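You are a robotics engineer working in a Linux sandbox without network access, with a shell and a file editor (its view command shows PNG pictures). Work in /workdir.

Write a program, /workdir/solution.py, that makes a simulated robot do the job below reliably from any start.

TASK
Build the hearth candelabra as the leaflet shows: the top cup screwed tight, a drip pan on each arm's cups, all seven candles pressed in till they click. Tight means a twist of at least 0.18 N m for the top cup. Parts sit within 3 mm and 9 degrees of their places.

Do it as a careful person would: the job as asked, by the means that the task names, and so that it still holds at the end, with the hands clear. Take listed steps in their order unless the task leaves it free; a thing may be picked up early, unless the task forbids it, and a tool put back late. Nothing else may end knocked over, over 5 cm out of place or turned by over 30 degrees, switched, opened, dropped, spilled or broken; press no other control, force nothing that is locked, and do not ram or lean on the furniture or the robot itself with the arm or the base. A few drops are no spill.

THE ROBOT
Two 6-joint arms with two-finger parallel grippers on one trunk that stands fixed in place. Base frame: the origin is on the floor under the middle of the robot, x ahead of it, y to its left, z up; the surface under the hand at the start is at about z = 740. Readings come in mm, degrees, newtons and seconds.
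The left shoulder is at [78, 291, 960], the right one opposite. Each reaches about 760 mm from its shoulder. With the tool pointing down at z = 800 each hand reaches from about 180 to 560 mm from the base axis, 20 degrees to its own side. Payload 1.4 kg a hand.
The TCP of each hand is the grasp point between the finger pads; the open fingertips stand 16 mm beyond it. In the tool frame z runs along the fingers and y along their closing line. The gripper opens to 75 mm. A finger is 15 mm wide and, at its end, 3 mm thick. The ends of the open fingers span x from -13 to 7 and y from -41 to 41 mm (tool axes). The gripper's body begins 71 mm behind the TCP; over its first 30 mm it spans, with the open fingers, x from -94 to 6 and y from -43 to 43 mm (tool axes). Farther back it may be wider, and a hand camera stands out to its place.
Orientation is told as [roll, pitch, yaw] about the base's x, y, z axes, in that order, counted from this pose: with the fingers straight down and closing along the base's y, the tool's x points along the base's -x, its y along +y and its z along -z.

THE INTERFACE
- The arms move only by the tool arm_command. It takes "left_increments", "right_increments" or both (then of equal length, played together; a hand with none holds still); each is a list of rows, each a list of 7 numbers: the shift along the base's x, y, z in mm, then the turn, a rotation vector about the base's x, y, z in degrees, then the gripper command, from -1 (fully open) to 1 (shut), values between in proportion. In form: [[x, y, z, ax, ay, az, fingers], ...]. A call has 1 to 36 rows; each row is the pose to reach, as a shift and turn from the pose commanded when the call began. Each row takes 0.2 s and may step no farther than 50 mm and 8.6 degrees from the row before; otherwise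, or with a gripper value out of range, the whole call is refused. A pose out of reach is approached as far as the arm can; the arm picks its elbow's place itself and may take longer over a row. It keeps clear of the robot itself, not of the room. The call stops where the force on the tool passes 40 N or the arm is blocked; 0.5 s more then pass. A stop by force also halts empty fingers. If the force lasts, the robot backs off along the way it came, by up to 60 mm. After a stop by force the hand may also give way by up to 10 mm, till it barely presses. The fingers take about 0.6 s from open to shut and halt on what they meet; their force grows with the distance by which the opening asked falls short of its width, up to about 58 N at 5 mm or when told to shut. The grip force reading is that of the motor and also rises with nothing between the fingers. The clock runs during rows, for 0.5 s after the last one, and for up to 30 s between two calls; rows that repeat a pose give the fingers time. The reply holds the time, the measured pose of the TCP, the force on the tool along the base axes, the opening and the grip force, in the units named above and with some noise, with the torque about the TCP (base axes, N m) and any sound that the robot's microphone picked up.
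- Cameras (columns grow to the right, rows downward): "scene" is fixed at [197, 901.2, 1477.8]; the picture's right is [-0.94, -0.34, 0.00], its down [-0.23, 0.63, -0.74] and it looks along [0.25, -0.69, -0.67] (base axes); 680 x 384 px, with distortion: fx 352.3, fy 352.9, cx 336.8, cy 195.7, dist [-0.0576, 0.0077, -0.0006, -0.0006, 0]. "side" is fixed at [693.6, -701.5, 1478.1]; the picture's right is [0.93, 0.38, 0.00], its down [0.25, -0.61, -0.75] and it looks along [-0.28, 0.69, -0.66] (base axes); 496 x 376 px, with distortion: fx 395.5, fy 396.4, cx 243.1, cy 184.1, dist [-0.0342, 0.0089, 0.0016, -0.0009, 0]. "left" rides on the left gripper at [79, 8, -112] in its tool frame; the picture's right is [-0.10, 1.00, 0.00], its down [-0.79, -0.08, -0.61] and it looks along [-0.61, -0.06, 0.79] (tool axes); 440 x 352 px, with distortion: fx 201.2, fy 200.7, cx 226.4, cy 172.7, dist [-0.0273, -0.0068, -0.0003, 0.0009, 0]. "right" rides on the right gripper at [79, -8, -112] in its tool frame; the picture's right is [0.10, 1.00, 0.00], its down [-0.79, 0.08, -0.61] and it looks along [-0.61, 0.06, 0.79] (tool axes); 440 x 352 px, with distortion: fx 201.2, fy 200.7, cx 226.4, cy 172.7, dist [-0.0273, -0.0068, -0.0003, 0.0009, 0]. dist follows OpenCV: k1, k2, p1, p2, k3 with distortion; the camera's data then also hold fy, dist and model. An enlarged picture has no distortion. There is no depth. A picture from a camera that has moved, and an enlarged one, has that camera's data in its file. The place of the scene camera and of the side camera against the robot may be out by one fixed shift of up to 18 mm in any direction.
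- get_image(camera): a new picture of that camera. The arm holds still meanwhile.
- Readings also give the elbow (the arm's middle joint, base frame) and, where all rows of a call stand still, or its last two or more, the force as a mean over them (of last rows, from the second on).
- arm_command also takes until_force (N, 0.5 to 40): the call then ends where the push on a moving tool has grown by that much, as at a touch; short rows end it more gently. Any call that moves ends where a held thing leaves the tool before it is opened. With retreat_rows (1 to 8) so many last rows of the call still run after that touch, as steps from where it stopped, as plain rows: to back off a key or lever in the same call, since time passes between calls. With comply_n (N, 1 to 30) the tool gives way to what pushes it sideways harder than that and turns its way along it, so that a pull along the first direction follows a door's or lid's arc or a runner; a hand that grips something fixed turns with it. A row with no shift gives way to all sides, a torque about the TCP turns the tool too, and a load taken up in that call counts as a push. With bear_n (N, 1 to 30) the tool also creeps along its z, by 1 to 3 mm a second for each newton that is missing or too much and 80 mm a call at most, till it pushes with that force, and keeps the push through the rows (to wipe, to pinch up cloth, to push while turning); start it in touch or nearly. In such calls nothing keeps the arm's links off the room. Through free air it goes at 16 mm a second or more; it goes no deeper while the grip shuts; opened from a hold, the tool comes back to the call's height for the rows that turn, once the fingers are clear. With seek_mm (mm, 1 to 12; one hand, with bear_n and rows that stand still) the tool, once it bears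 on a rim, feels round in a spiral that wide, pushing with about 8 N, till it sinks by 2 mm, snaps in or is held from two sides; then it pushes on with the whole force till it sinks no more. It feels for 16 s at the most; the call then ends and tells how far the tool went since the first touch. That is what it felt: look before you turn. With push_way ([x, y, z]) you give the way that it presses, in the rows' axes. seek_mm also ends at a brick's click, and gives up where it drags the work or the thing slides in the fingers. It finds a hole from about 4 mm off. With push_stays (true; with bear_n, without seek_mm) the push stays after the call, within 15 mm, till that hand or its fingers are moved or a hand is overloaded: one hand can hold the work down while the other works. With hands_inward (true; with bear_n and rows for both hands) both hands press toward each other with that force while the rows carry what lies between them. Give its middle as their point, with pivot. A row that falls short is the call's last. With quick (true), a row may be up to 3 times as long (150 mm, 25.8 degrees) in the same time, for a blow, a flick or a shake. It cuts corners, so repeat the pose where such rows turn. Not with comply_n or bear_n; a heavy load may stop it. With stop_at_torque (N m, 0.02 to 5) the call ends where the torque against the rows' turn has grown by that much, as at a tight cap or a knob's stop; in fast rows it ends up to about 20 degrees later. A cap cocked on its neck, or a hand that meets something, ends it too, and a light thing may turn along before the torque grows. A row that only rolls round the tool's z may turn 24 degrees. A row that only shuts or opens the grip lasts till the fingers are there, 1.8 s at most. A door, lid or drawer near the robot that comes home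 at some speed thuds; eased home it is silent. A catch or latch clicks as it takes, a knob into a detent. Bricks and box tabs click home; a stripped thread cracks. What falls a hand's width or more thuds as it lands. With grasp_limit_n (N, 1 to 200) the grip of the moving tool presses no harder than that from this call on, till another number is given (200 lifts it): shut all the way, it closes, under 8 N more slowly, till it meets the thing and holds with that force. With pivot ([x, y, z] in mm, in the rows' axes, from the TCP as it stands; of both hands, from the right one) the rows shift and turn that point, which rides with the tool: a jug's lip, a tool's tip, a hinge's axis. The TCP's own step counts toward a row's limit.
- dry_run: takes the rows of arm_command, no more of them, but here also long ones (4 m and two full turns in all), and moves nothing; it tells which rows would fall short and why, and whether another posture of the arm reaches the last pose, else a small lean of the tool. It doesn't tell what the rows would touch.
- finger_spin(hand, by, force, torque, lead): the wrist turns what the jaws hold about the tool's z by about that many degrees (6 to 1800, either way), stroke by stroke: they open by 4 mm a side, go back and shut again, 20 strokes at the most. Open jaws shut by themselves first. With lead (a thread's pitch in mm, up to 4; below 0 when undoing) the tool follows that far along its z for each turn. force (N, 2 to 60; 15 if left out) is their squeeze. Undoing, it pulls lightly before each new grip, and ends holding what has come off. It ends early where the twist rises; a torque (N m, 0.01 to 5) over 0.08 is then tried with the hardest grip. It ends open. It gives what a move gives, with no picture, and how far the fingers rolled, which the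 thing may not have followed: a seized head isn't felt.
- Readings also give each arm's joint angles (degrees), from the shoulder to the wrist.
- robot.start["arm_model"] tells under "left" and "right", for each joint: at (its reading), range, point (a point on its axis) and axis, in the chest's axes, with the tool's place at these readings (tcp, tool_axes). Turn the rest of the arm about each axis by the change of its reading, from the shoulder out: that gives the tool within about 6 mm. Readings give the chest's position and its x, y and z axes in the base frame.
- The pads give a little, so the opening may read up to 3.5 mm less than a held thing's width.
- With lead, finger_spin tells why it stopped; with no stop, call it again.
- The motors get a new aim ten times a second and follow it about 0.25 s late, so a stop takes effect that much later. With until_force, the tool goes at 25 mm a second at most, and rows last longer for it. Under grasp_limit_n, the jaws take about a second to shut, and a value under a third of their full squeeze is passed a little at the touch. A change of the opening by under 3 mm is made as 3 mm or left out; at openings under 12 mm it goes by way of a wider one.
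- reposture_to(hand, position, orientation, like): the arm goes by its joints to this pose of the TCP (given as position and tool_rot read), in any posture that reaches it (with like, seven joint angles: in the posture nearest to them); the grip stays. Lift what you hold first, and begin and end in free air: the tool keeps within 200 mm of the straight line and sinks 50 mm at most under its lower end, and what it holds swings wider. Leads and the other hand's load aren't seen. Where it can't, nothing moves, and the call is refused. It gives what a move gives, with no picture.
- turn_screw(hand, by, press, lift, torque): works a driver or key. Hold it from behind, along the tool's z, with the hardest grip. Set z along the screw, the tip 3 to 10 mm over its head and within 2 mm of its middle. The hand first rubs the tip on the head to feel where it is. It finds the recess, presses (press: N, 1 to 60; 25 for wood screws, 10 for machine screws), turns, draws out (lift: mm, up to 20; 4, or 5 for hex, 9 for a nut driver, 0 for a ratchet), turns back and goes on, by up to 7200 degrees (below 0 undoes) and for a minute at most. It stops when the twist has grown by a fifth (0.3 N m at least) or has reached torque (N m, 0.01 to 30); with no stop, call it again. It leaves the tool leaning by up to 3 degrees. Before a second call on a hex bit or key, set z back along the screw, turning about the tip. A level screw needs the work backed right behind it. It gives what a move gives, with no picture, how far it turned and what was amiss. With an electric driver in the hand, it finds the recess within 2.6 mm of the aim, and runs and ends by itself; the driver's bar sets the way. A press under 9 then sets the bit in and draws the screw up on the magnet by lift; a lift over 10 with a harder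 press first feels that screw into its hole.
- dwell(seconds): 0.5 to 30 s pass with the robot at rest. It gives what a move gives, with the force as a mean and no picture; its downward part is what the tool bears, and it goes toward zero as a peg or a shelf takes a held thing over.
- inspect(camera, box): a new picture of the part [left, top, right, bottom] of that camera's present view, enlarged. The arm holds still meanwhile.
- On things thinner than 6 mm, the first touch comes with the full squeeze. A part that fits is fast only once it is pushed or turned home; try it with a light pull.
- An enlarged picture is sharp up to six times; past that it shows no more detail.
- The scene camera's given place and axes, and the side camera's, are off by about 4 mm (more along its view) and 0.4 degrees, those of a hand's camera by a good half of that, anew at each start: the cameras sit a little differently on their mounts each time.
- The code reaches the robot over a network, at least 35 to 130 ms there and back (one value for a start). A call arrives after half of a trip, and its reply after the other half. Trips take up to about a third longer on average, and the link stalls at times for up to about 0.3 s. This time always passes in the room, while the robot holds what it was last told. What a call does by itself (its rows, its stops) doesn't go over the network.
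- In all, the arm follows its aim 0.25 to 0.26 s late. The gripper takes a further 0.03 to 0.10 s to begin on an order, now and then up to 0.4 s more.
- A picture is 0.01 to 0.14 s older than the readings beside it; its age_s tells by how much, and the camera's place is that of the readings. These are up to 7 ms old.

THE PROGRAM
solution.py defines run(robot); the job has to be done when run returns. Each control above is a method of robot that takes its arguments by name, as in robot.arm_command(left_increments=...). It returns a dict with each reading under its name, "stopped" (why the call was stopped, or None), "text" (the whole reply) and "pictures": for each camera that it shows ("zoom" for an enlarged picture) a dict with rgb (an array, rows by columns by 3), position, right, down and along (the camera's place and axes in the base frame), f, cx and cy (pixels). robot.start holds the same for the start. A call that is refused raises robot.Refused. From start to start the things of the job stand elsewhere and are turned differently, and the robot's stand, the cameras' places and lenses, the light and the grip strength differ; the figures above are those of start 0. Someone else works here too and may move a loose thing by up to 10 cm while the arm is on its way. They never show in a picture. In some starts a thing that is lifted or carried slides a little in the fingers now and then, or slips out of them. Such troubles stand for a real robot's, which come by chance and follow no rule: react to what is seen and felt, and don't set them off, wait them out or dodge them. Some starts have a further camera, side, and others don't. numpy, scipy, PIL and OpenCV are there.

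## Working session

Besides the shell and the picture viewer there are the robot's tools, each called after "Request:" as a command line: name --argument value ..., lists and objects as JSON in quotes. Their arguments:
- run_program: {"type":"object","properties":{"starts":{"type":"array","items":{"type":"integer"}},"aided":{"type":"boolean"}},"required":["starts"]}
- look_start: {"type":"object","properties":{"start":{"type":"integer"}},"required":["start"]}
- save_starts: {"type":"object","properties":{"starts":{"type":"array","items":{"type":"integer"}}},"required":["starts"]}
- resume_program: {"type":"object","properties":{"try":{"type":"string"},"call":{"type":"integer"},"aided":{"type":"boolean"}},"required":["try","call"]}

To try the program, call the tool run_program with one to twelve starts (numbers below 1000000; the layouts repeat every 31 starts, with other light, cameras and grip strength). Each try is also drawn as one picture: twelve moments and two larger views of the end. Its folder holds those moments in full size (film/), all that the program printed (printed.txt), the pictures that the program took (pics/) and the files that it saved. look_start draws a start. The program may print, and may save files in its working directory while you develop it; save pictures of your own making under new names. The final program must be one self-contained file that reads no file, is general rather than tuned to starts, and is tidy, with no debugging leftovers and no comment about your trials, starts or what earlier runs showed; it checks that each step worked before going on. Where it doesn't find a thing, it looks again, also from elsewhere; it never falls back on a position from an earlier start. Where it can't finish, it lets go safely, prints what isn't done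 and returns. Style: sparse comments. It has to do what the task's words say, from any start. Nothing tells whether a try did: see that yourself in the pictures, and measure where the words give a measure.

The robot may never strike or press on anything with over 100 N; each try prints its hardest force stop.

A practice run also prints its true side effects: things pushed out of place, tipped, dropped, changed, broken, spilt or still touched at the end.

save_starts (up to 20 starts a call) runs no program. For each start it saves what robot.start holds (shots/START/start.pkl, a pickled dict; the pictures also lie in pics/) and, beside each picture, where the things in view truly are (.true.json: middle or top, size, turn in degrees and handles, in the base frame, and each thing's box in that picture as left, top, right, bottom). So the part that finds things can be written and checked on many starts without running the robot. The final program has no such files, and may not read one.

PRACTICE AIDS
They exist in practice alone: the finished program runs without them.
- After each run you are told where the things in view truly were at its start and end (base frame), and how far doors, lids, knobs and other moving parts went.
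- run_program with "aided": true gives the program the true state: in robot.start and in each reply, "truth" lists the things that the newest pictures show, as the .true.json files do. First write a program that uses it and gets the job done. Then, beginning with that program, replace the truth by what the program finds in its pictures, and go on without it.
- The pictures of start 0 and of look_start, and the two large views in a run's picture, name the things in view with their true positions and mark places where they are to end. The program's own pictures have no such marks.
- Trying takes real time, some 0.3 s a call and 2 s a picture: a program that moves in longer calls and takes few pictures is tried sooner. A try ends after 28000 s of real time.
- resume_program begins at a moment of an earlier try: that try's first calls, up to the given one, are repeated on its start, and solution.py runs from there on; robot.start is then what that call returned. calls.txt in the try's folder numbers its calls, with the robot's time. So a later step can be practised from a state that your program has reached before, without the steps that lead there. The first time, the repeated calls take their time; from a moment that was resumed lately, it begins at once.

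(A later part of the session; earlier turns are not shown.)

View /workdir/tmp/m0.png

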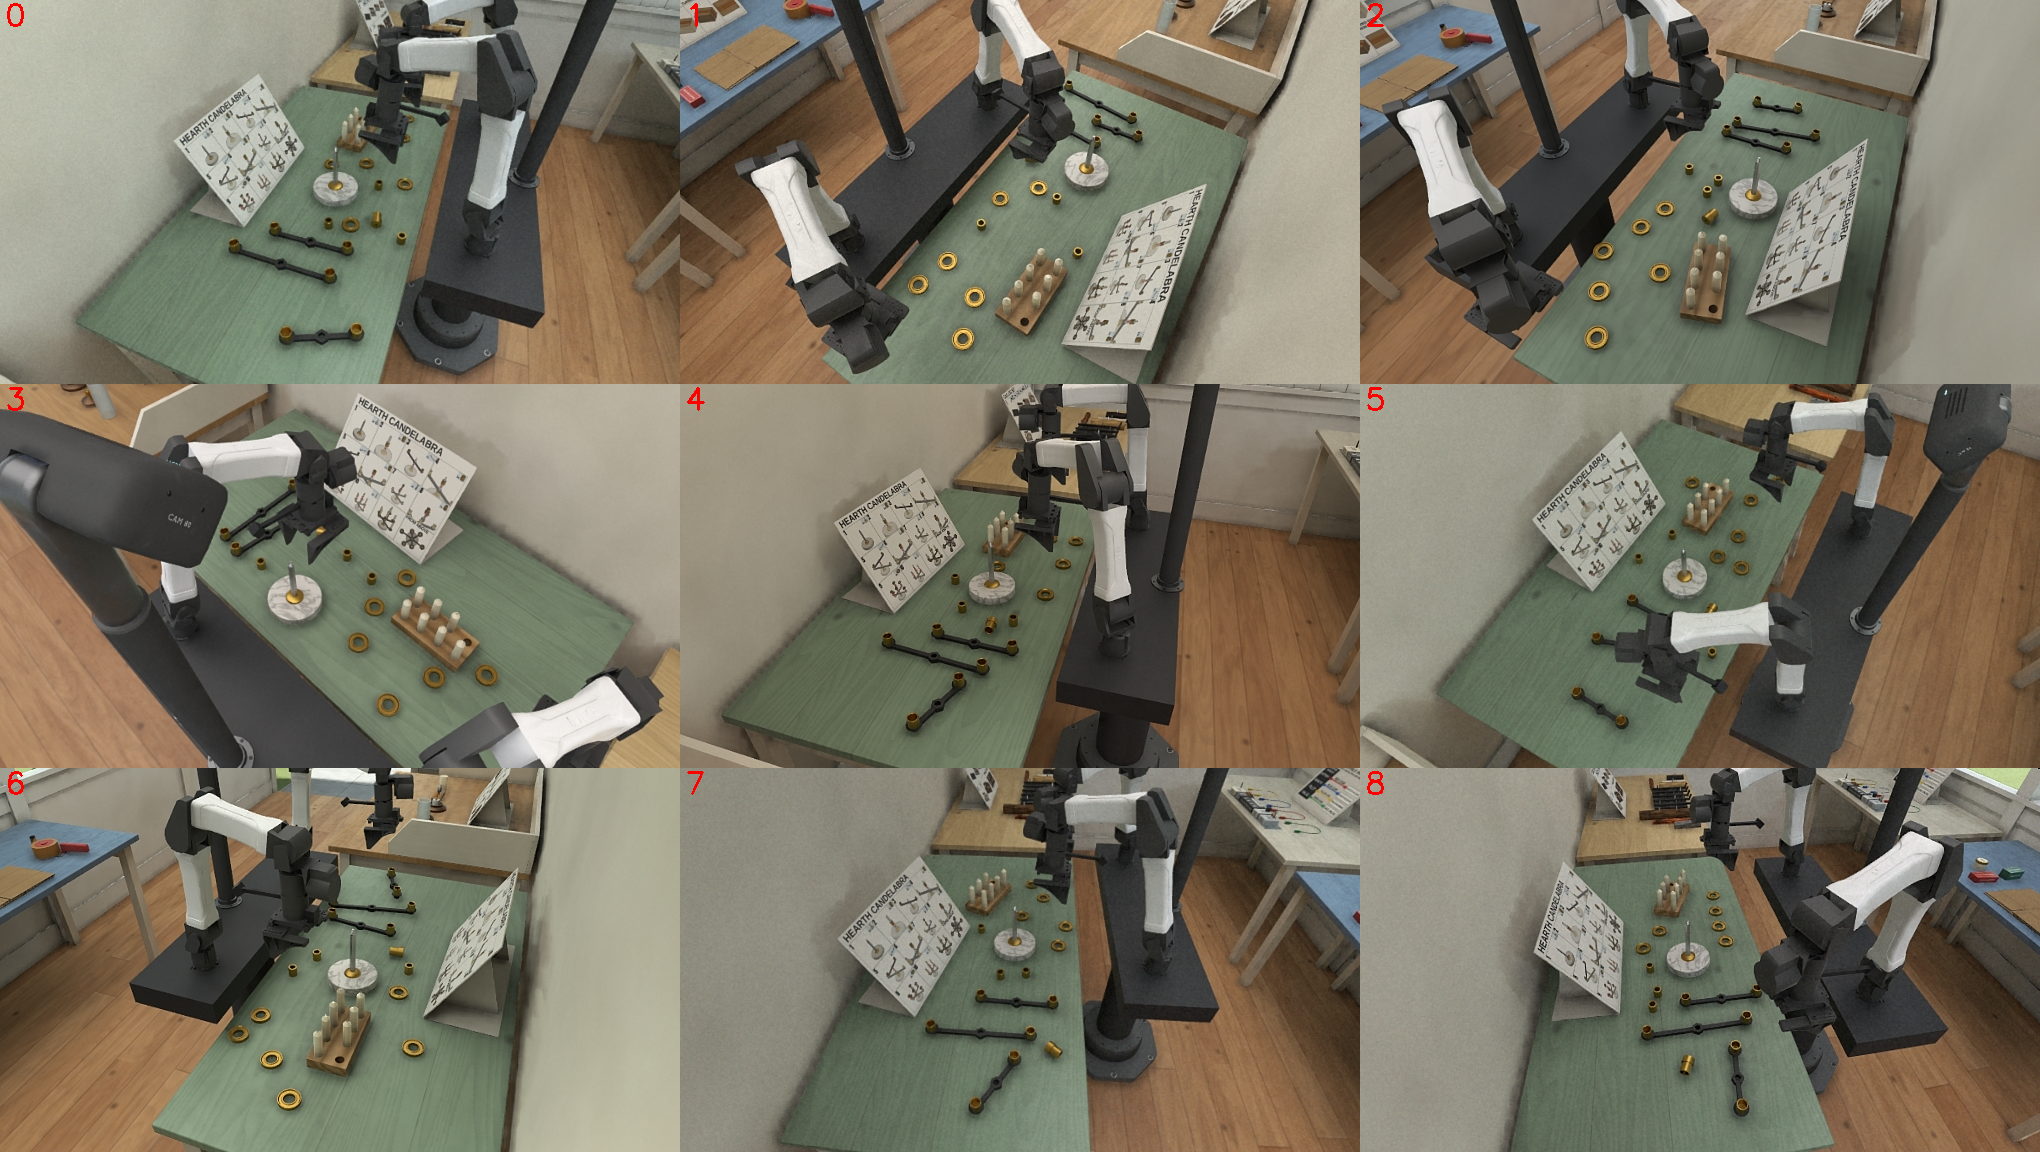

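View /workdir/tmp/m1.png

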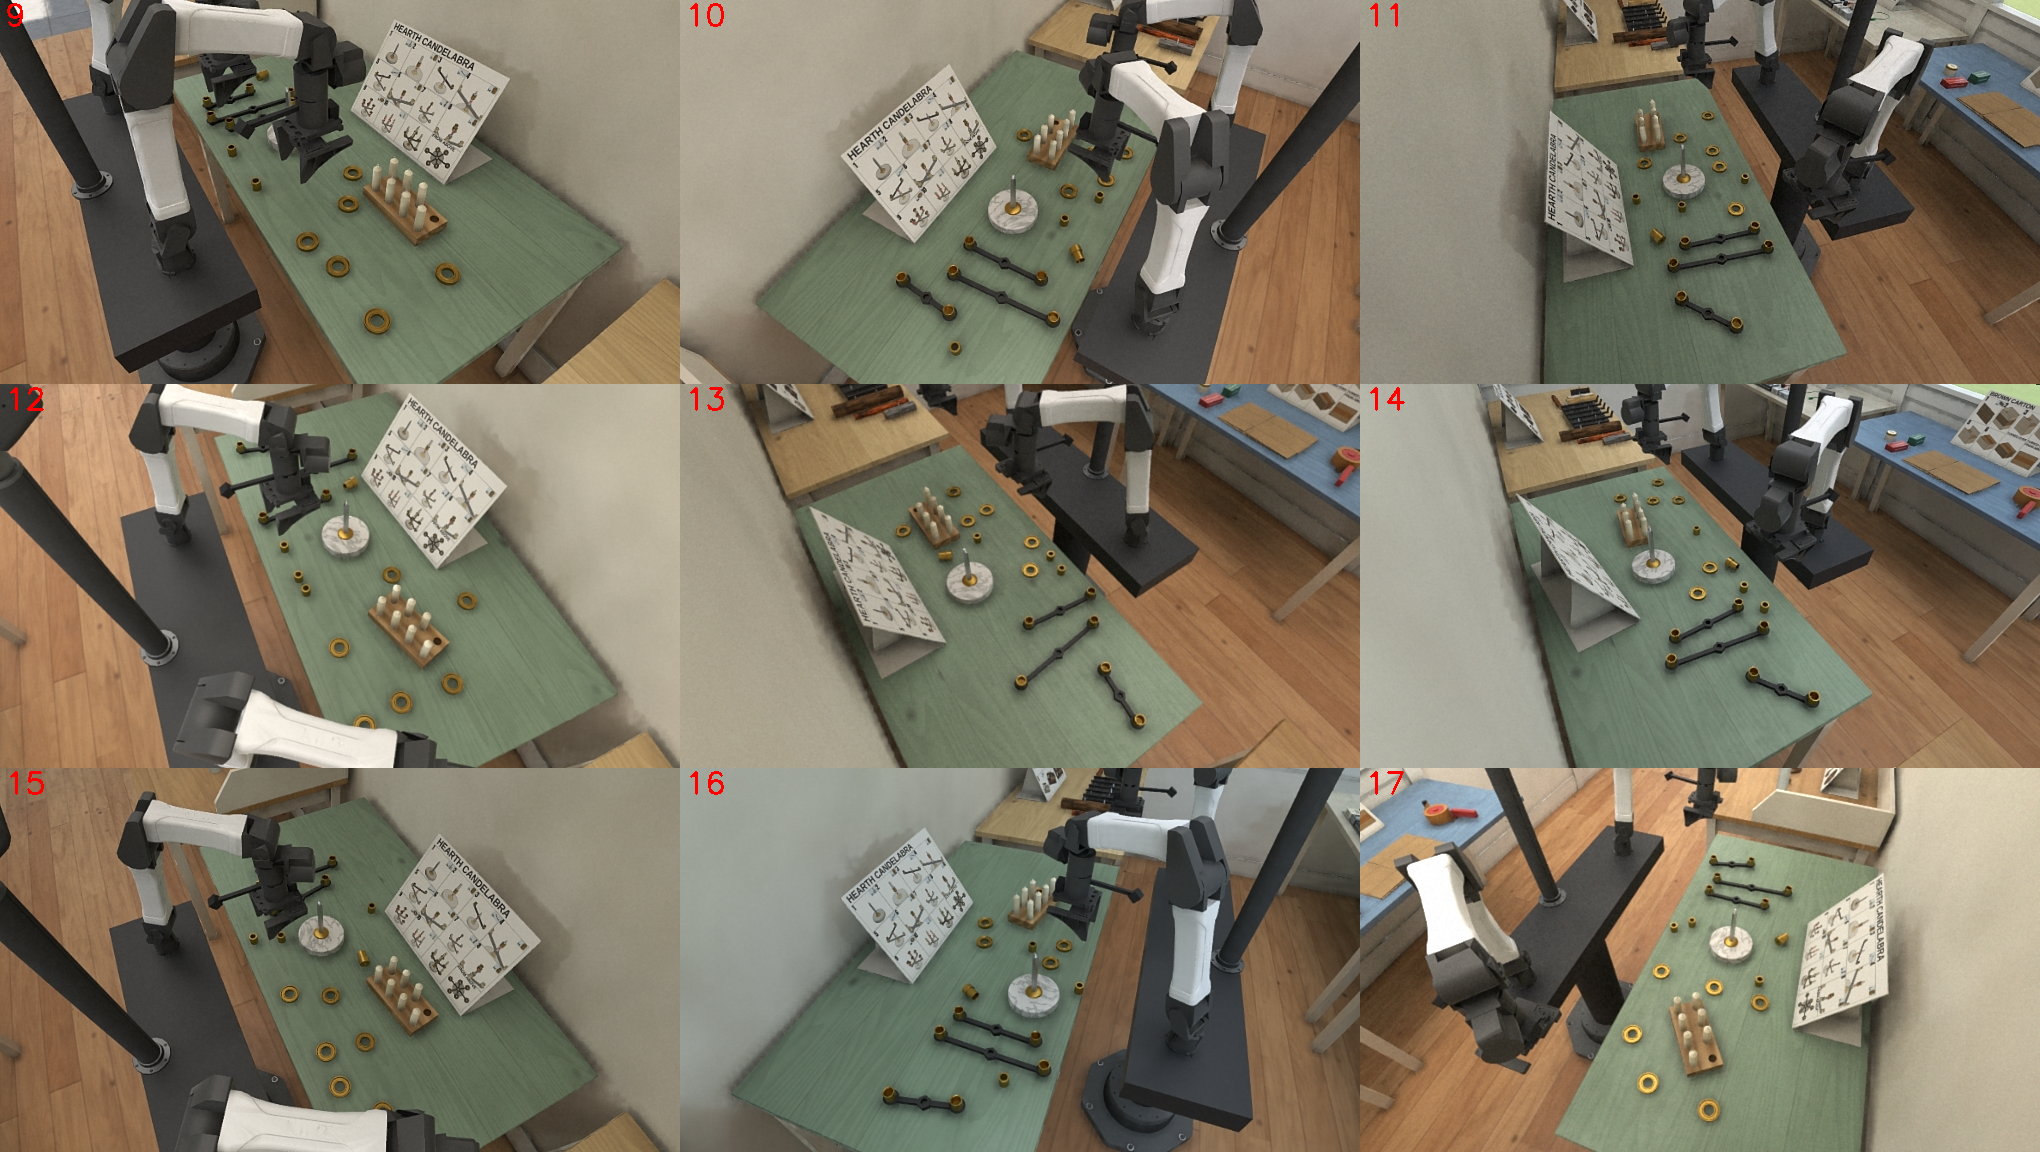

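```bash
cd /workdir; cat > tmp/truth.py <<'E'
import json,glob,pickle
def things(s):
    out={}
    for f in glob.glob(f'/workdir/shots/{s}/pics/*.true.json'):
        for t in json.load(open(f))['things']:
            out[(t['name'],tuple(t['centre']))]=t
    return list(out.values())
if __name__=='__main__':
  for s in range(31):
    T=things(s)
    d=pickle.load(open(f'/workdir/shots/{s}/start.pkl','rb'))
    g=lambda n:[t for t in T if t['name']==n]
    f=lambda n,y=False:' '.join('(%d,%d%s)'%(t['centre'][0],t['centre'][1],(',%d'%t['yaw']) if y else '') for t in g(n))
    print(s,'z',g('candelabra foot')[0]['foot_top_z'],'F',f('candelabra foot',1),'L',f('long iron arm',1),'M',f('medium iron arm',1),'S',f('short iron arm',1),'cup',f('top cup',1),g('top cup')[0]['tilt'],'sl',f('brass sleeve'),[t['tilt'] for t in g('brass sleeve')])
    print('    pans',f('drip pan'),'cand',f('dinner candle',1))
    print('    ',set(t['name'] for t in T)-{'candelabra foot','long iron arm','medium iron arm','short iron arm','top cup','brass sleeve','drip pan','dinner candle'} or '',d['left_position'],d['right_position'],d['chest position'])
E
python3 tmp/truth.py
```

```text
0 z [740.0, 914.0] F (483,116,91) L (515,433,0) M (473,339,1) S (344,578,23) cup (325,203,-78) 90 sl (242,247) (450,263) (359,53) [0, 0, 0]
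    pans (281,10) (430,-53) (343,-252) (391,239) (356,-400) (542,-8) cand (490,-135,-94) (486,-187,-94)
      [302.0, 151.8, 967.5] [298.2, -151.8, 968.0] [0.0, -0.1, 960.1]
1 z [740.0, 914.0] F (432,305,-7) L (330,613,-6) M (302,436,-6) S (439,524,3) cup (260,258,19) 90 sl (406,161) (544,35) (268,-36) [0, 0, 0]
    pans (337,171) (376,-218) (415,-320) (253,-177) (259,74) (230,-272) cand (473,-51,-91) (472,-103,-91)
      [306.9, 124.7, 968.1] [270.1, -442.2, 963.4] [0.0, 0.0, 960.0]
2 z [740.0, 914.0] F (518,162,92) L (479,490,11) M (437,406,1) S (442,625,11) cup (435,46,74) 90 sl (297,189) (398,183) (388,125) [0, 0, 0]
    pans (304,21) (275,-66) (228,-178) (348,-379) (394,-169) (286,-280) cand (465,-75,-74) (480,-125,-74)
      [309.0, 130.3, 967.7] [261.3, -457.8, 965.4] [0.0, -0.0, 960.0]
3 z [740.0, 914.0] F (325,230,-138) L (467,531,1) M (424,453,-5) S (366,701,-167) cup (539,335,-57) 90 sl (525,233) (339,380) (513,131) [0, 0, 0]
    pans (456,70) (351,31) (499,-247) (586,68) (281,-125) (408,-160) cand (474,-10,-90) (474,-62,-90)
      [338.7, 209.2, 967.0] [286.0, -416.2, 964.9] [-0.0, -0.1, 959.9]
4 z [740.0, 914.0] F (454,17,-89) L (500,338,176) M (420,260,-2) S (426,480,-109) cup (400,187,96) 90 sl (505,131) (347,148) (579,5) [0, 0, 0]
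    pans (278,-185) (293,-6) (357,-334) (480,-110) (488,-489) (265,-343) cand (482,-204,-94) (479,-256,-94)
      [271.5, 48.7, 967.8] [301.4, -258.9, 1020.9] [-0.1, 0.1, 960.1]
5 z [740.0, 914.0] F (496,47,-94) L (496,308,18) M (494,199,-3) S (507,519,176) cup (371,116,88) 90 sl (307,236) (665,49) (615,-87) [0, 0, 0]
    pans (417,-187) (355,-75) (388,-483) (669,-334) (442,-81) (443,-353) cand (536,-165,-93) (533,-217,-93)
      [287.8, 418.0, 964.7] [308.4, -246.9, 966.8] [-0.0, -0.1, 960.0]
6 z [740.0, 914.0] F (399,-104,2) L (339,286,10) M (336,168,-8) S (370,468,113) cup (487,53,-175) 90 sl (228,-133) (266,-41) (541,-16) [0, 0, 0]
    pans (315,-453) (401,-544) (221,-325) (200,-406) (537,-118) (621,-306) cand (420,-262,-90) (421,-314,-90)
      [313.4, 350.3, 967.9] [303.1, -330.4, 996.6] [0.0, 0.2, 960.1]
7 z [740.0, 914.0] F (470,123,-115) L (533,479,180) M (444,365,-2) S (474,618,-121) cup (335,520,143) 90 sl (424,251) (502,265) (596,50) [0, 0, 0]
    pans (292,-299) (430,-259) (293,4) (456,-44) (321,109) (379,-167) cand (599,-66,-112) (580,-114,-112)
      [318.6, 115.0, 967.4] [301.5, -142.4, 967.1] [-0.0, 0.1, 960.0]
8 z [740.0, 914.0] F (496,3,171) L (504,266,2) M (421,174,0) S (429,423,-97) cup (547,374,67) 90 sl (604,127) (621,24) (621,179) [0, 0, 0]
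    pans (355,-75) (363,-160) (348,-358) (640,-80) (357,-252) (580,-164) cand (517,-267,-110) (499,-315,-110)
      [293.7, 405.7, 966.2] [323.2, -229.6, 967.3] [0.1, -0.0, 960.1]
9 z [740.0, 914.0] F (475,64,157) L (435,259,-1) M (442,198,1) S (392,354,-178) cup (548,437,18) 90 sl (667,349) (301,-78) (298,85) [0, 0, 0]
    pans (327,-305) (470,-253) (350,-399) (542,-163) (348,-548) (539,-537) cand (545,-262,-88) (547,-314,-88)
      [274.1, 34.7, 969.1] [316.4, -289.1, 967.5] [-0.0, -0.1, 959.9]
10 z [740.0, 914.0] F (482,140,156) L (377,373,4) M (420,289,2) S (535,468,176) cup (266,175,137) 90 sl (289,-30) (402,532) (342,95) [0, 0, 0]
    pans (298,-111) (301,-479) (288,-249) (378,-12) (376,-193) (610,-153) cand (476,-88,-87) (479,-140,-87)
      [262.2, 64.1, 998.0] [329.0, -219.7, 967.7] [-0.1, 0.1, 960.0]
11 z [740.0, 914.0] F (500,66,-90) L (466,380,-3) M (449,314,0) S (546,522,-42) cup (626,264,-63) 90 sl (666,104) (297,110) (532,175) [0, 0, 0]
    pans (367,220) (360,24) (315,-279) (459,-168) (614,-62) (360,-64) cand (546,-150,-94) (542,-202,-94)
      [267.8, 454.8, 1016.2] [350.2, -191.1, 966.6] [-0.1, 0.1, 960.1]
12 z [740.0, 914.0] F (505,199,-134) L (526,497,2) M (406,358,3) S (395,664,-13) cup (602,386,-165) 90 sl (325,232) (333,71) (329,120) [0, 0, 0]
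    pans (575,29) (352,-115) (330,-319) (728,-125) (572,-310) (434,-302) cand (487,-72,-72) (503,-121,-72)
      [299.5, 147.4, 988.6] [261.1, -461.7, 965.5] [-0.0, 0.1, 960.0]
13 z [740.0, 914.0] F (518,97,68) L (432,429,7) M (347,325,174) S (373,612,-98) cup (532,-37,-30) 90 sl (258,215) (410,-45) (252,151) [0, 0, 0]
    pans (334,156) (311,-148) (364,-297) (265,64) (601,-221) (394,-138) cand (474,-110,-90) (474,-162,-90)
      [265.8, 68.0, 992.2] [251.4, -474.4, 965.1] [-0.2, -0.1, 960.1]
14 z [740.0, 914.0] F (515,90,-41) L (478,459,-4) M (466,374,4) S (404,636,127) cup (280,201,108) 90 sl (293,402) (302,-15) (303,306) [0, 0, 0]
    pans (438,257) (269,-239) (289,-408) (478,-363) (349,172) (364,-282) cand (482,-64,-99) (474,-116,-99)
      [277.5, 441.0, 1004.0] [336.9, -205.9, 968.1] [-0.1, -0.1, 960.0]
15 z [740.0, 914.0] F (485,217,171) L (519,486,-179) M (489,393,11) S (458,626,-128) cup (562,85,78) 90 sl (371,264) (293,296) (678,246) [0, 0, 0]
    pans (320,74) (445,-147) (332,-225) (423,18) (341,-126) (397,-328) cand (557,-7,-82) (565,-58,-82)
      [307.8, 142.0, 994.3] [269.2, -455.2, 1010.8] [0.1, -0.1, 959.9]
16 z [740.0, 914.0] F (426,191,-100) L (470,398,-2) M (482,328,-3) S (560,563,13) cup (592,240,152) 90 sl (313,126) (413,456) (488,5) [0, 0, 0]
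    pans (418,47) (398,-42) (493,-400) (642,25) (395,-372) (677,-65) cand (535,-112,-103) (523,-163,-103)
      [314.8, 114.4, 969.2] [265.8, -451.0, 985.3] [0.1, 0.0, 960.0]
17 z [740.0, 914.0] F (538,91,-176) L (535,391,4) M (498,304,0) S (426,500,15) cup (693,169,57) 90 sl (336,96) (660,-21) (386,139) [0, 0, 0]
    pans (680,-87) (370,-303) (632,-423) (536,-81) (465,-412) (363,-80) cand (469,-206,-55) (499,-248,-55)
      [276.8, 432.9, 964.6] [241.4, -485.7, 998.7] [-0.0, 0.1, 960.0]
18 z [740.0, 914.0] F (537,73,66) L (394,380,-1) M (514,240,-8) S (480,565,14) cup (327,85,14) 90 sl (427,434) (316,205) (243,107) [0, 0, 0]
    pans (279,-13) (472,-77) (286,-239) (401,-169) (371,-50) (270,-114) cand (536,-164,-95) (531,-216,-95)
      [316.8, 101.6, 969.2] [349.0, -192.1, 967.5] [-0.2, -0.0, 960.1]
19 z [740.0, 914.0] F (462,41,119) L (458,356,1) M (366,246,-22) S (376,532,147) cup (598,160,91) 90 sl (306,145) (627,49) (332,-66) [0, 0, 0]
    pans (291,69) (317,-153) (352,-359) (424,-193) (473,-464) (330,-534) cand (554,-142,-111) (536,-191,-111)
      [294.2, 401.0, 965.4] [322.8, -295.5, 967.5] [-0.0, 0.2, 959.9]
20 z [740.0, 914.0] F (554,115,-94) L (459,311,0) M (516,238,-7) S (475,394,2) cup (523,492,109) 90 sl (340,414) (388,73) (302,35) [0, 0, 0]
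    pans (324,-169) (383,-6) (363,-337) (429,-261) (572,-81) (560,-465) cand (513,-212,-84) (519,-264,-84)
      [281.8, 425.7, 965.0] [234.0, -494.5, 993.0] [-0.1, 0.0, 960.0]
21 z [740.0, 914.0] F (403,-140,-91) L (484,270,176) M (499,32,150) S (399,422,-135) cup (327,-9,-63) 90 sl (285,126) (269,33) (493,204) [0, 0, 0]
    pans (305,-333) (258,-95) (223,-408) (401,-408) (490,-528) (530,-184) cand (474,-269,-87) (476,-321,-87)
      [274.5, 6.7, 970.4] [294.4, -265.5, 967.0] [0.1, -0.2, 960.1]
22 z [740.0, 914.0] F (345,197,-90) L (446,477,5) M (448,407,0) S (546,604,11) cup (633,354,-41) 90 sl (520,137) (483,25) (338,622) [0, 0, 0]
    pans (372,45) (427,-298) (385,-63) (327,-147) (628,56) (336,-333) cand (509,-36,-93) (506,-88,-93)
      [268.9, 451.7, 1004.1] [306.9, -129.1, 968.1] [0.0, 0.1, 960.0]
23 z [740.0, 914.0] F (463,99,-91) L (460,430,0) M (557,364,179) S (401,574,-6) cup (364,313,-110) 90 sl (271,114) (628,178) (545,266) [0, 0, 0]
    pans (306,-207) (470,-18) (366,-309) (363,-33) (467,-202) (561,-368) cand (564,-97,-97) (558,-149,-97)
      [269.6, 449.7, 963.5] [301.8, -141.6, 966.7] [0.1, -0.0, 959.9]
24 z [740.0, 914.0] F (534,208,-77) L (413,468,0) M (373,361,1) S (479,634,-131) cup (395,141,1) 90 sl (310,197) (337,307) (555,45) [0, 0, 0]
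    pans (475,46) (362,-210) (308,-338) (609,-43) (378,73) (401,-299) cand (481,-63,-91) (479,-115,-91)
      [303.6, 136.5, 968.2] [303.5, -134.7, 968.3] [0.1, -0.1, 960.0]
25 z [740.0, 914.0] F (485,88,160) L (426,388,8) M (545,286,178) S (374,506,179) cup (593,-107,88) 90 sl (357,17) (650,77) (666,-16) [0, 0, 0]
    pans (288,168) (384,-76) (298,-60) (302,-415) (431,-297) (390,-171) cand (524,-196,-68) (543,-244,-68)
      [274.4, 440.8, 965.0] [243.3, -479.5, 964.9] [0.0, -0.1, 960.2]
26 z [740.0, 914.0] F (638,125,-53) L (480,433,0) M (505,346,1) S (486,568,-12) cup (717,327,-156) 90 sl (409,33) (512,291) (338,216) [0, 0, 0]
    pans (622,-47) (480,-397) (407,-206) (456,177) (355,145) (576,-341) cand (485,-36,-88) (487,-88,-88)
      [275.4, 439.8, 964.8] [301.0, -143.1, 1019.0] [0.0, -0.1, 960.0]
27 z [740.0, 914.0] F (497,97,84) L (471,381,8) M (564,233,-7) S (383,532,134) cup (678,134,-91) 90 sl (338,131) (618,-94) (640,29) [0, 0, 0]
    pans (343,18) (408,-459) (564,-443) (460,-289) (345,-177) (492,-59) cand (541,-161,-94) (538,-213,-94)
      [286.3, 422.8, 993.4] [339.8, -200.7, 967.6] [0.1, 0.0, 960.2]
28 z [740.0, 914.0] F (474,250,101) L (589,482,1) M (466,676,-1) S (329,559,-7) cup (424,113,0) 90 sl (282,337) (270,182) (351,327) [0, 0, 0]
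    pans (543,-201) (421,-153) (400,-356) (342,188) (277,94) (341,-19) cand (500,62,-94) (496,10,-94)
      [306.2, 247.8, 1013.7] [296.9, -402.4, 964.5] [0.2, 0.1, 959.9]
29 z [740.0, 914.0] F (459,-1,92) L (397,323,176) M (399,209,-3) S (354,461,-104) cup (343,19,63) 90 sl (601,125) (588,247) (335,-41) [0, 0, 0]
    pans (334,-285) (322,-455) (555,-452) (323,-121) (428,-128) (686,-247) cand (474,-210,-90) (474,-262,-90)
      [274.2, 13.5, 969.9] [199.7, -518.9, 968.0] [-0.0, 0.1, 960.0]
30 z [740.0, 914.0] F (558,-88,20) L (485,283,3) M (406,216,-1) S (468,454,27) cup (330,79,-8) 90 sl (419,70) (373,28) (579,89) [0, 0, 0]
    pans (319,-245) (346,-160) (431,-228) (355,-65) (416,-326) (525,-555) cand (535,-289,-89) (536,-341,-89)
      [306.2, 370.1, 967.3] [271.5, -330.6, 966.5] [0.1, 0.1, 960.0]
```

```bash
cd /workdir; cat > solution.py <<'E'
import numpy as np
def run(robot):
    print(robot.start.keys())
    print(robot.start.get('truth'))
    r=robot.inspect(camera='scene', box=[360,20,500,190])
    print(r['text']); print(r.keys())
    for k,v in r['pictures'].items(): print(k,{a:(b if a!='rgb' else b.shape) for a,b in v.items()})
    for b in ([365,30,440,100],[420,50,500,120],[355,80,430,150],[410,100,490,170]):
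        r=robot.inspect(camera='scene', box=b)
        for k,v in r['pictures'].items(): print(k,{a:(b if a!='rgb' else b.shape) for a,b in v.items()})
    r=robot.arm_command(right_increments=[[0,0,5,0,0,0,-1]]*2)
    print(r['text']); print(r.keys()); print(r['pictures'].keys())
    r=robot.dry_run(right_increments=[[0,0,5,0,0,0,-1],[600,0,0,0,0,0,-1]])
    print(r)
E
```

```text
(no output)
```

Request:
run_program --starts '[9]' --aided true

```text
start 9: the program ran to its end; ended at 2 s after 7 calls; force stops 0; side effects: none; picture: runs/003_start9/film.png
truly, at the start (base frame, mm): candelabra foot middle [475.0, 64.0, 827.0], turned 157.0 degrees; brass sleeve middle [667.0, 349.0, 754.0], turned -164.0 degrees; long iron arm middle [435.0, 259.0, 760.0], turned -1.0 degrees; brass sleeve middle [301.0, -78.0, 754.0], turned -51.0 degrees; medium iron arm middle [442.0, 198.0, 760.0], turned 1.0 degrees; brass sleeve middle [298.0, 85.0, 754.0], turned 108.0 degrees; short iron arm middle [392.0, 354.0, 760.0], turned -178.0 degrees; drip pan middle [327.0, -305.0, 745.0], turned -83.0 degrees; drip pan middle [470.0, -253.0, 745.0], turned -103.0 degrees; drip pan middle [350.0, -399.0, 745.0], turned -40.0 degrees; drip pan middle [542.0, -163.0, 745.0], turned -147.0 degrees; drip pan middle [348.0, -548.0, 745.0], turned 9.0 degrees; drip pan middle [539.0, -537.0, 745.0], turned -39.0 degrees; top cup middle [548.0, 437.0, 756.0], turned 18.0 degrees; dinner candle middle [545.0, -262.0, 794.0], turned -88.0 degrees; dinner candle middle [547.0, -314.0, 794.0], turned -88.0 degrees
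truly, at the end (base frame, mm): candelabra foot middle [475.0, 64.0, 827.0], turned 157.0 degrees; brass sleeve middle [667.0, 349.0, 754.0], turned -164.0 degrees; long iron arm middle [435.0, 259.0, 760.0], turned -1.0 degrees; brass sleeve middle [301.0, -78.0, 754.0], turned -51.0 degrees; medium iron arm middle [442.0, 198.0, 760.0], turned 1.0 degrees; brass sleeve middle [298.0, 85.0, 754.0], turned 108.0 degrees; short iron arm middle [392.0, 354.0, 760.0], turned -178.0 degrees; drip pan middle [327.0, -305.0, 745.0], turned -83.0 degrees; drip pan middle [470.0, -253.0, 745.0], turned -103.0 degrees; drip pan middle [350.0, -399.0, 745.0], turned -40.0 degrees; drip pan middle [542.0, -163.0, 745.0], turned -147.0 degrees; drip pan middle [348.0, -548.0, 745.0], turned 9.0 degrees; drip pan middle [539.0, -537.0, 745.0], turned -39.0 degrees; top cup middle [548.0, 437.0, 756.0], turned 18.0 degrees; dinner candle middle [545.0, -262.0, 794.0], turned -88.0 degrees; dinner candle middle [547.0, -314.0, 794.0], turned -88.0 degrees
ches the last pose from here)', 'right hand would fall short': 'row 2 (row 2: joint 4 at its end (1 is at the shoulder); short by 459.0 mm and 0.0 degrees; no clear posture reaches the last pose from here)', 'truth': [{'name': 'candelabra foot', 'centre': [475.0, 64.0, 827.0], 'size': [140.0, 140.0, 174.0], 'yaw': 157.0, 'tilt': 0, 'foot_top_z': [740.0, 914.0]}, {'name': 'brass sleeve', 'centre': [667.0, 349.0, 754.0], 'size': [25.0, 25.0, 28.0], 'yaw': -164.0, 'tilt': 0, 'foot_top_z': [740.0, 768.0]}, {'name': 'long iron arm', 'centre': [435.0, 259.0, 760.0], 'size': [306.0, 36.0, 40.0], 'yaw': -1.0, 'tilt': 0, 'foot_top_z': [740.0, 780.0]}, {'name': 'brass sleeve', 'centre': [301.0, -78.0, 754.0], 'size': [25.0, 25.0, 28.0], 'yaw':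 -51.0, 'tilt': 0, 'foot_top_z': [740.0, 768.0]}, {'name': 'medium iron arm', 'centre': [442.0, 198.0, 760.0], 'size': [246.0, 36.0, 40.0], 'yaw': 1.0, 'tilt': 0, 'foot_top_z': [740.0, 780.0]}, {'name': 'brass sleeve', 'centre': [298.0, 85.0, 754.0], 'size': [25.0, 25.0, 28.0], 'yaw': 108.0, 'tilt': 0, 'foot_top_z': [740.0, 768.0]}, {'name': 'short iron arm', 'centre': [392.0, 354.0, 760.0], 'size': [186.0, 36.0, 40.0], 'yaw': -178.0, 'tilt': 0, 'foot_top_z': [740.0, 780.0]}, {'name': 'drip pan', 'centre': [327.0, -305.0, 745.0], 'size': [52.0, 52.0, 10.0], 'yaw': -83.0, 'tilt': 0, 'foot_top_z': [740.0, 750.0]}, {'name': 'drip pan', 'centre': [470.0, -253.0, 745.0], 'size': [52.0, 52.0, 10.0], 'yaw': -103.0, 'tilt': 0, 'foot_top_z': [740.0, 750.0]}, {'name': 'drip pan', 'centre': [350.0, -399.0, 745.0], 'size': [52.0, 52.0, 10.0], 'yaw': -40.0, 'tilt': 0, 'foot_top_z': [740.0, 750.0]}, {'name': 'drip pan', 'centre': [542.0, -163.0, 745.0], 'size': [52.0, 52.0, 10.0], 'yaw': -147.0, 'tilt': 0, 'foot_top_z': [740.0, 750.0]}, {'name': 'drip pan', 'centre': [348.0, -548.0, 745.0], 'size': [52.0, 52.0, 10.0], 'yaw': 9.0, 'tilt': 0, 'foot_top_z': [740.0, 750.0]}, {'name': 'drip pan', 'centre': [539.0, -537.0, 745.0], 'size': [52.0, 52.0, 10.0], 'yaw': -39.0, 'tilt': 0, 'foot_top_z': [740.0, 750.0]}, {'name': 'top cup', 'centre': [548.0, 437.0, 756.0], 'size': [32.0, 32.0, 41.0], 'yaw': 18.0, 'tilt': 90, 'foot_top_z': [740.0, 772.0]}, {'name': 'dinner candle', 'centre': [545.0, -262.0, 794.0], 'size': [20.0, 20.0, 96.0], 'yaw': -88.0, 'tilt': 0, 'foot_top_z': [746.0, 842.0]}, {'name': 'dinner candle', 'centre': [547.0, -314.0, 794.0], 'size': [20.0, 20.0, 96.0], 'yaw': -88.0, 'tilt': 0, 'foot_top_z': [746.0, 842.0]}], 'pictures': {}}
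```

```bash
cd /workdir; ls -R runs/003_start9; cut -c1-600 runs/003_start9/printed.txt; cat runs/003_start9/calls.txt
```

```text
runs/003_start9:
calls.txt
film
film.png
pics
printed.txt
solution.py

runs/003_start9/film:
00_0s.png
01_0s.png
02_0s.png
03_0s.png
04_0s.png
05_0s.png
06_2s.png
07_2s.png
08_2s.png
09_2s.png
10_2s.png
11_2s.png

runs/003_start9/pics:
000_left.json
000_left.png
000_right.json
000_right.png
000_scene.json
000_scene.png
000_side.json
000_side.png
001_zoom.json
001_zoom.png
002_zoom.json
002_zoom.png
003_zoom.json
003_zoom.png
004_zoom.json
004_zoom.png
005_zoom.json
005_zoom.png
dict_keys(['stopped', 'text', 't', 'left_position', 'left_tool_rot', 'left_contact_force', 'left_wrist_torque', 'left_gripper_width', 'left_finger_force', 'left_joint angles', 'left_elbow', 'right_position', 'right_tool_rot', 'right_contact_force', 'right_wrist_torque', 'right_gripper_width', 'right_finger_force', 'right_joint angles', 'right_elbow', 'chest position', 'chest axes', 'truth', 'pictures', 'arm_model'])
[{'name': 'candelabra foot', 'centre': [475.0, 64.0, 827.0], 'size': [140.0, 140.0, 174.0], 'yaw': 157.0, 'tilt': 0, 'foot_top_z': [740.0, 914.0]}, {'name': 'brass sleeve', 'centre': [667.0, 349.0, 754.0], 'size': [25.0, 25.0, 28.0], 'yaw': -164.0, 'tilt': 0, 'foot_top_z': [740.0, 768.0]}, {'name': 'long iron arm', 'centre': [435.0, 259.0, 760.0], 'size': [306.0, 36.0, 40.0], 'yaw': -1.0, 'tilt': 0, 'foot_top_z': [740.0, 780.0]}, {'name': 'brass sleeve', 'centre': [301.0, -78.0, 754.0], 'size': [25.0, 25.0, 28.0], 'yaw': -51.0, 'tilt': 0, 'foot_top_z': [740.0, 768.0]}, {'name': 'medium iron ar
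2.22 times; it has an f, cx and cy of its own
dict_keys(['stopped', 'text', '2.22 times; it has an f, cx and cy of its own', 'truth', 'pictures'])
zoom {'position': array([  84.9, -820.1, 1452.9]), 'right': array([ 0.8526, -0.5225,  0.    ]), 'down': array([-0.3694, -0.6027, -0.7073]), 'along': array([ 0.3696,  0.6031, -0.7069]), 'f': 905.3, 'cx': 129.0, 'cy': 397.5, 'age_s': 0.049, 'rgb': (385, 680, 3)}
zoom {'position': array([  84.9, -820.1, 1452.9]), 'right': array([ 0.8526, -0.5225,  0.    ]), 'down': array([-0.3694, -0.6027, -0.7073]), 'along': array([ 0.3696,  0.6031, -0.7069]), 'f': 2188.1, 'cx': -17.3, 'cy': 899.7, 'age_s': 0.036, 'rgb': (385, 680, 3)}
zoom {'position': array([  84.9, -820.1, 1452.9]), 'right': array([ 0.8526, -0.5225,  0.    ]), 'down': array([-0.3694, -0.6027, -0.7073]), 'along': array([ 0.3696,  0.6031, -0.7069]), 'f': 2177.6, 'cx': -327.4, 'cy': 790.4, 'age_s': 0.09, 'rgb': (385, 680, 3)}
zoom {'position': array([  84.9, -820.1, 1452.9]), 'right': array([ 0.8526, -0.5225,  0.    ]), 'down': array([-0.3694, -0.6027, -0.7073]), 'along': array([ 0.3696,  0.6031, -0.7069]), 'f': 2217.4, 'cx': 34.5, 'cy': 633.3, 'age_s': 0.067, 'rgb': (385, 680, 3)}
zoom {'position': array([  84.9, -820.1, 1452.9]), 'right': array([ 0.8526, -0.5225,  0.    ]), 'down': array([-0.3694, -0.6027, -0.7073]), 'along': array([ 0.3696,  0.6031, -0.7069]), 'f': 2212.0, 'cx': -280.3, 'cy': 524.7, 'age_s': 0.034, 'rgb': (385, 680, 3)}
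t: 1.5
left_position: [274.2, 34.6, 969.1]
left_tool_rot: [-0.3, -1.5, -0.9]
left_contact_force: [-0.2, 0.0, -0.3]
left_wrist_torque: [-0.01, 0.0, 0.02]
left_gripper_width: 75.0
left_finger_force: 0.2
left_joint angles: [46.3, 20.7, 0.0, 82.3, 75.8, 90.9, 45.4]
left_elbow: [137.9, 217.9, 1207.2]
right_position: [315.9, -289.4, 967.6]
right_tool_rot: [0.1, -0.4, 0.1]
right_contact_force: [-1.3, -0.2, -1.2]
right_wrist_torque: [0.05, -0.01, -0.01]
right_gripper_width: 75.0
right_finger_force: 0.1
right_joint angles: [2.0, 5.7, 0.0, 101.3, 72.5, 90.0, 1.9]
right_elbow: [106.1, -298.1, 1223.0]
right joints allow a turn about the tool's z of: [120.0, -120.0]
chest position: [-0.0, -0.1, 959.9]
chest axes: [[1.0, 0.0, 0.0], [0.0, 1.0, 0.0], [0.0, 0.0, 1.0]]
dict_keys(['stopped', 'text', 't', 'left_position', 'left_tool_rot', 'left_contact_force', 'left_wrist_torque', 'left_gripper_width', 'left_finger_force', 'left_joint angles', 'left_elbow', 'right_position', 'right_tool_rot', 'right_contact_force', 'right_wrist_torque', 'right_gripper_width', 'right_finger_force', 'right_joint angles', 'right_elbow', "right joints allow a turn about the tool's z of", 'chest position', 'chest axes', 'truth', 'pictures'])
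dict_keys([])
{'stopped': None, 'text': 'right hand would fall short: row 2 (row 2: joint 4 at its end (1 is at the shoulder); short by 459.0 mm and 0.0 degrees; no clear posture reaches the last pose from here)', 'right hand would fall short': 'row 2 (row 2: joint 4 at its end (1 is at the shoulder); short by 459.0 mm and 0.0 degrees; no clear posture reaches the last pose from here)', 'truth': [{'name': 'candelabra foot', 'centre': [475.0, 64.0, 827.0], 'size': [140.0, 140.0, 174.0], 'yaw': 157.0, 'tilt': 0, 'foot_top_z': [740.0, 914.0]}, {'name': 'brass sleeve', 'centre': [667.0, 349.0, 754.0], 'size': [
1 0.1 s inspect
2 0.2 s inspect
3 0.3 s inspect
4 0.4 s inspect
5 0.5 s inspect
6 1.5 s arm_command
7 1.6 s dry_run
```

```bash
cd /workdir; python3 -c "
import cv2,numpy as np
a=[cv2.imread(f'runs/003_start9/pics/00{i}_zoom.png') for i in range(2,6)]
cv2.imwrite('tmp/a.png',cv2.resize(np.vstack([np.hstack(a[:2]),np.hstack(a[2:])]),None,fx=1.4,fy=1.4,interpolation=cv2.INTER_CUBIC))"
```

```text
(no output)
```

View /workdir/tmp/a.png

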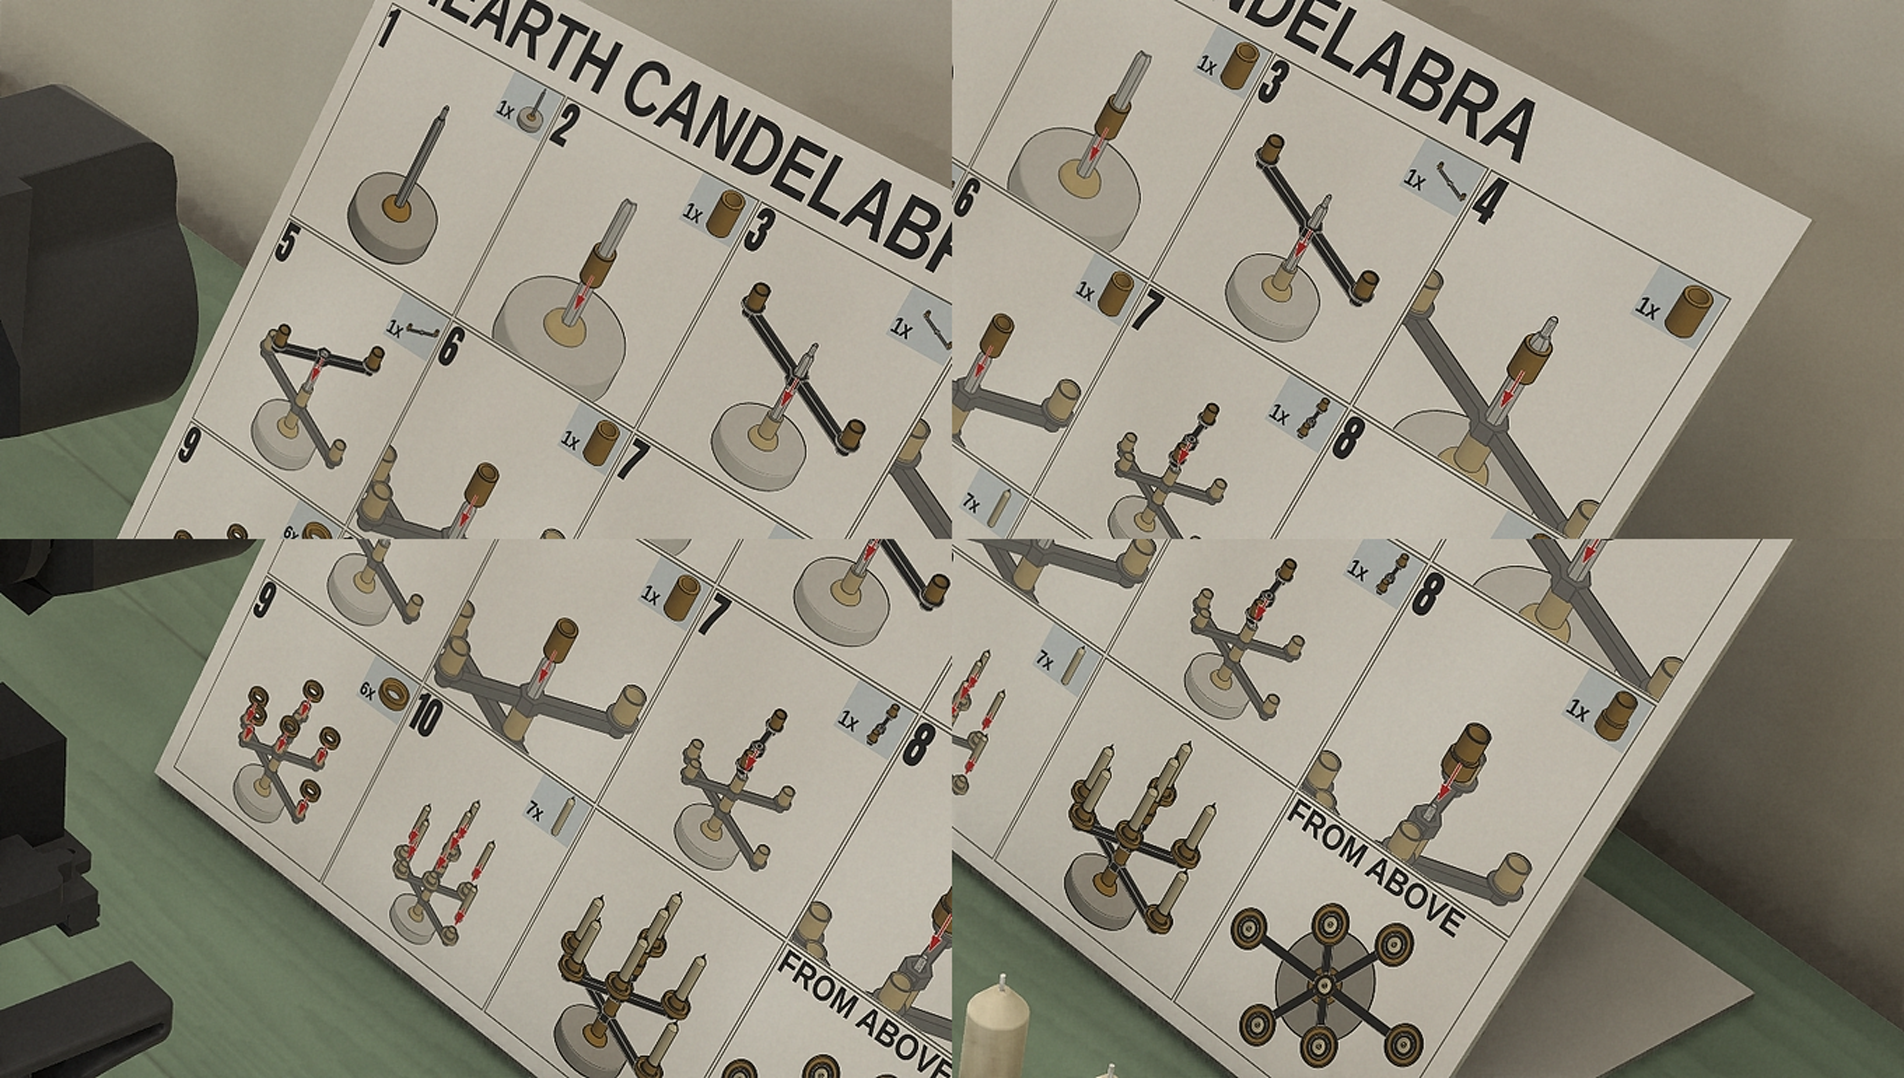

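```bash
cd /workdir; cat > tmp/kin0.py <<'E'
import pickle, numpy as np
from scipy.spatial.transform import Rotation as Ro
np.set_printoptions(precision=2,suppress=True,linewidth=150)
for s in (0,5,9):
  d=pickle.load(open(f'shots/{s}/start.pkl','rb'))
  for h in ('left','right'):
    m=d['arm_model'][h]
    P=np.array(m['point'],float);A=np.array(m['axis'],float);q=np.array(m['at']);tcp=np.array(m['tcp']);T=np.array(m['tool_axes']).T
    q0=np.array([0,0,0,90,90,90,0.])
    for i in range(7):
        if i==2: continue
        R=Ro.from_rotvec(A[i]/np.linalg.norm(A[i])*np.radians(q0[i]-q[i])).as_matrix()
        for j in range(i+1,7):
            P[j]=P[i]+R@(P[j]-P[i]);A[j]=R@A[j]
        tcp=P[i]+R@(tcp-P[i]);T=R@T
    print(s,h);print(np.c_[P,A]);print(tcp,T.T.ravel())
E
python3 tmp/kin0.py | head -40
```

```text
0 left
[[ 60.   300.   -40.9    0.     0.    -1.  ]
 [ 79.95 299.98   0.     0.     1.     0.  ]
 [ 79.95 299.98   0.     0.     0.     0.  ]
 [ 80.06 299.96 263.98   0.     1.     0.  ]
 [324.98 299.91 323.96   0.     1.     0.  ]
 [364.47 299.99 249.94   1.    -0.    -0.  ]
 [324.99 299.94 214.73   0.     0.     1.  ]]
[281.   299.98  83.67] [-1.  0.  0.  0.  1. -0. -0. -0. -1.]
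0 right
[[  60.   -300.    -40.9     0.      0.      1.  ]
 [  80.04 -299.97    0.     -0.      1.      0.  ]
 [  80.04 -299.97    0.      0.      0.      0.  ]
 [  79.95 -299.99  264.     -0.      1.      0.  ]
 [ 324.98 -299.96  323.94   -0.      1.     -0.  ]
 [ 364.47 -300.    249.98   -1.      0.      0.  ]
 [ 325.03 -300.05  214.62   -0.      0.     -1.  ]]
[ 280.93 -300.01   83.69] [-1. -0.  0.  0.  1.  0. -0.  0. -1.]
5 left
[[ 60.   300.   -40.9    0.     0.    -1.  ]
 [ 80.02 299.94   0.    -0.     1.     0.  ]
 [ 80.02 299.94   0.     0.     0.     0.  ]
 [ 80.   299.96 263.98  -0.     1.    -0.  ]
 [325.04 299.95 323.97  -0.     1.    -0.  ]
 [364.51 299.96 249.99   1.     0.    -0.  ]
 [324.98 300.   214.74  -0.     0.     1.  ]]
[280.98 300.06  83.68] [-1.  0.  0.  0.  1. -0.  0. -0. -1.]
5 right
[[  60.   -300.    -40.9     0.      0.      1.  ]
 [  79.99 -300.02    0.      0.      1.      0.  ]
 [  79.99 -300.02    0.      0.      0.      0.  ]
 [  79.93 -300.01  264.03    0.      1.     -0.  ]
 [ 325.02 -299.93  324.01    0.      1.     -0.  ]
 [ 364.51 -299.97  250.07   -1.      0.     -0.  ]
 [ 325.03 -300.02  214.7     0.     -0.     -1.  ]]
[ 281.01 -300.01   83.75] [-1. -0. -0. -0.  1. -0.  0. -0. -1.]
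9 left
[[ 60.   300.   -40.9    0.     0.    -1.  ]
 [ 80.02 299.95   0.     0.     1.     0.  ]
 [ 80.02 299.95   0.     0.     0.     0.  ]
```

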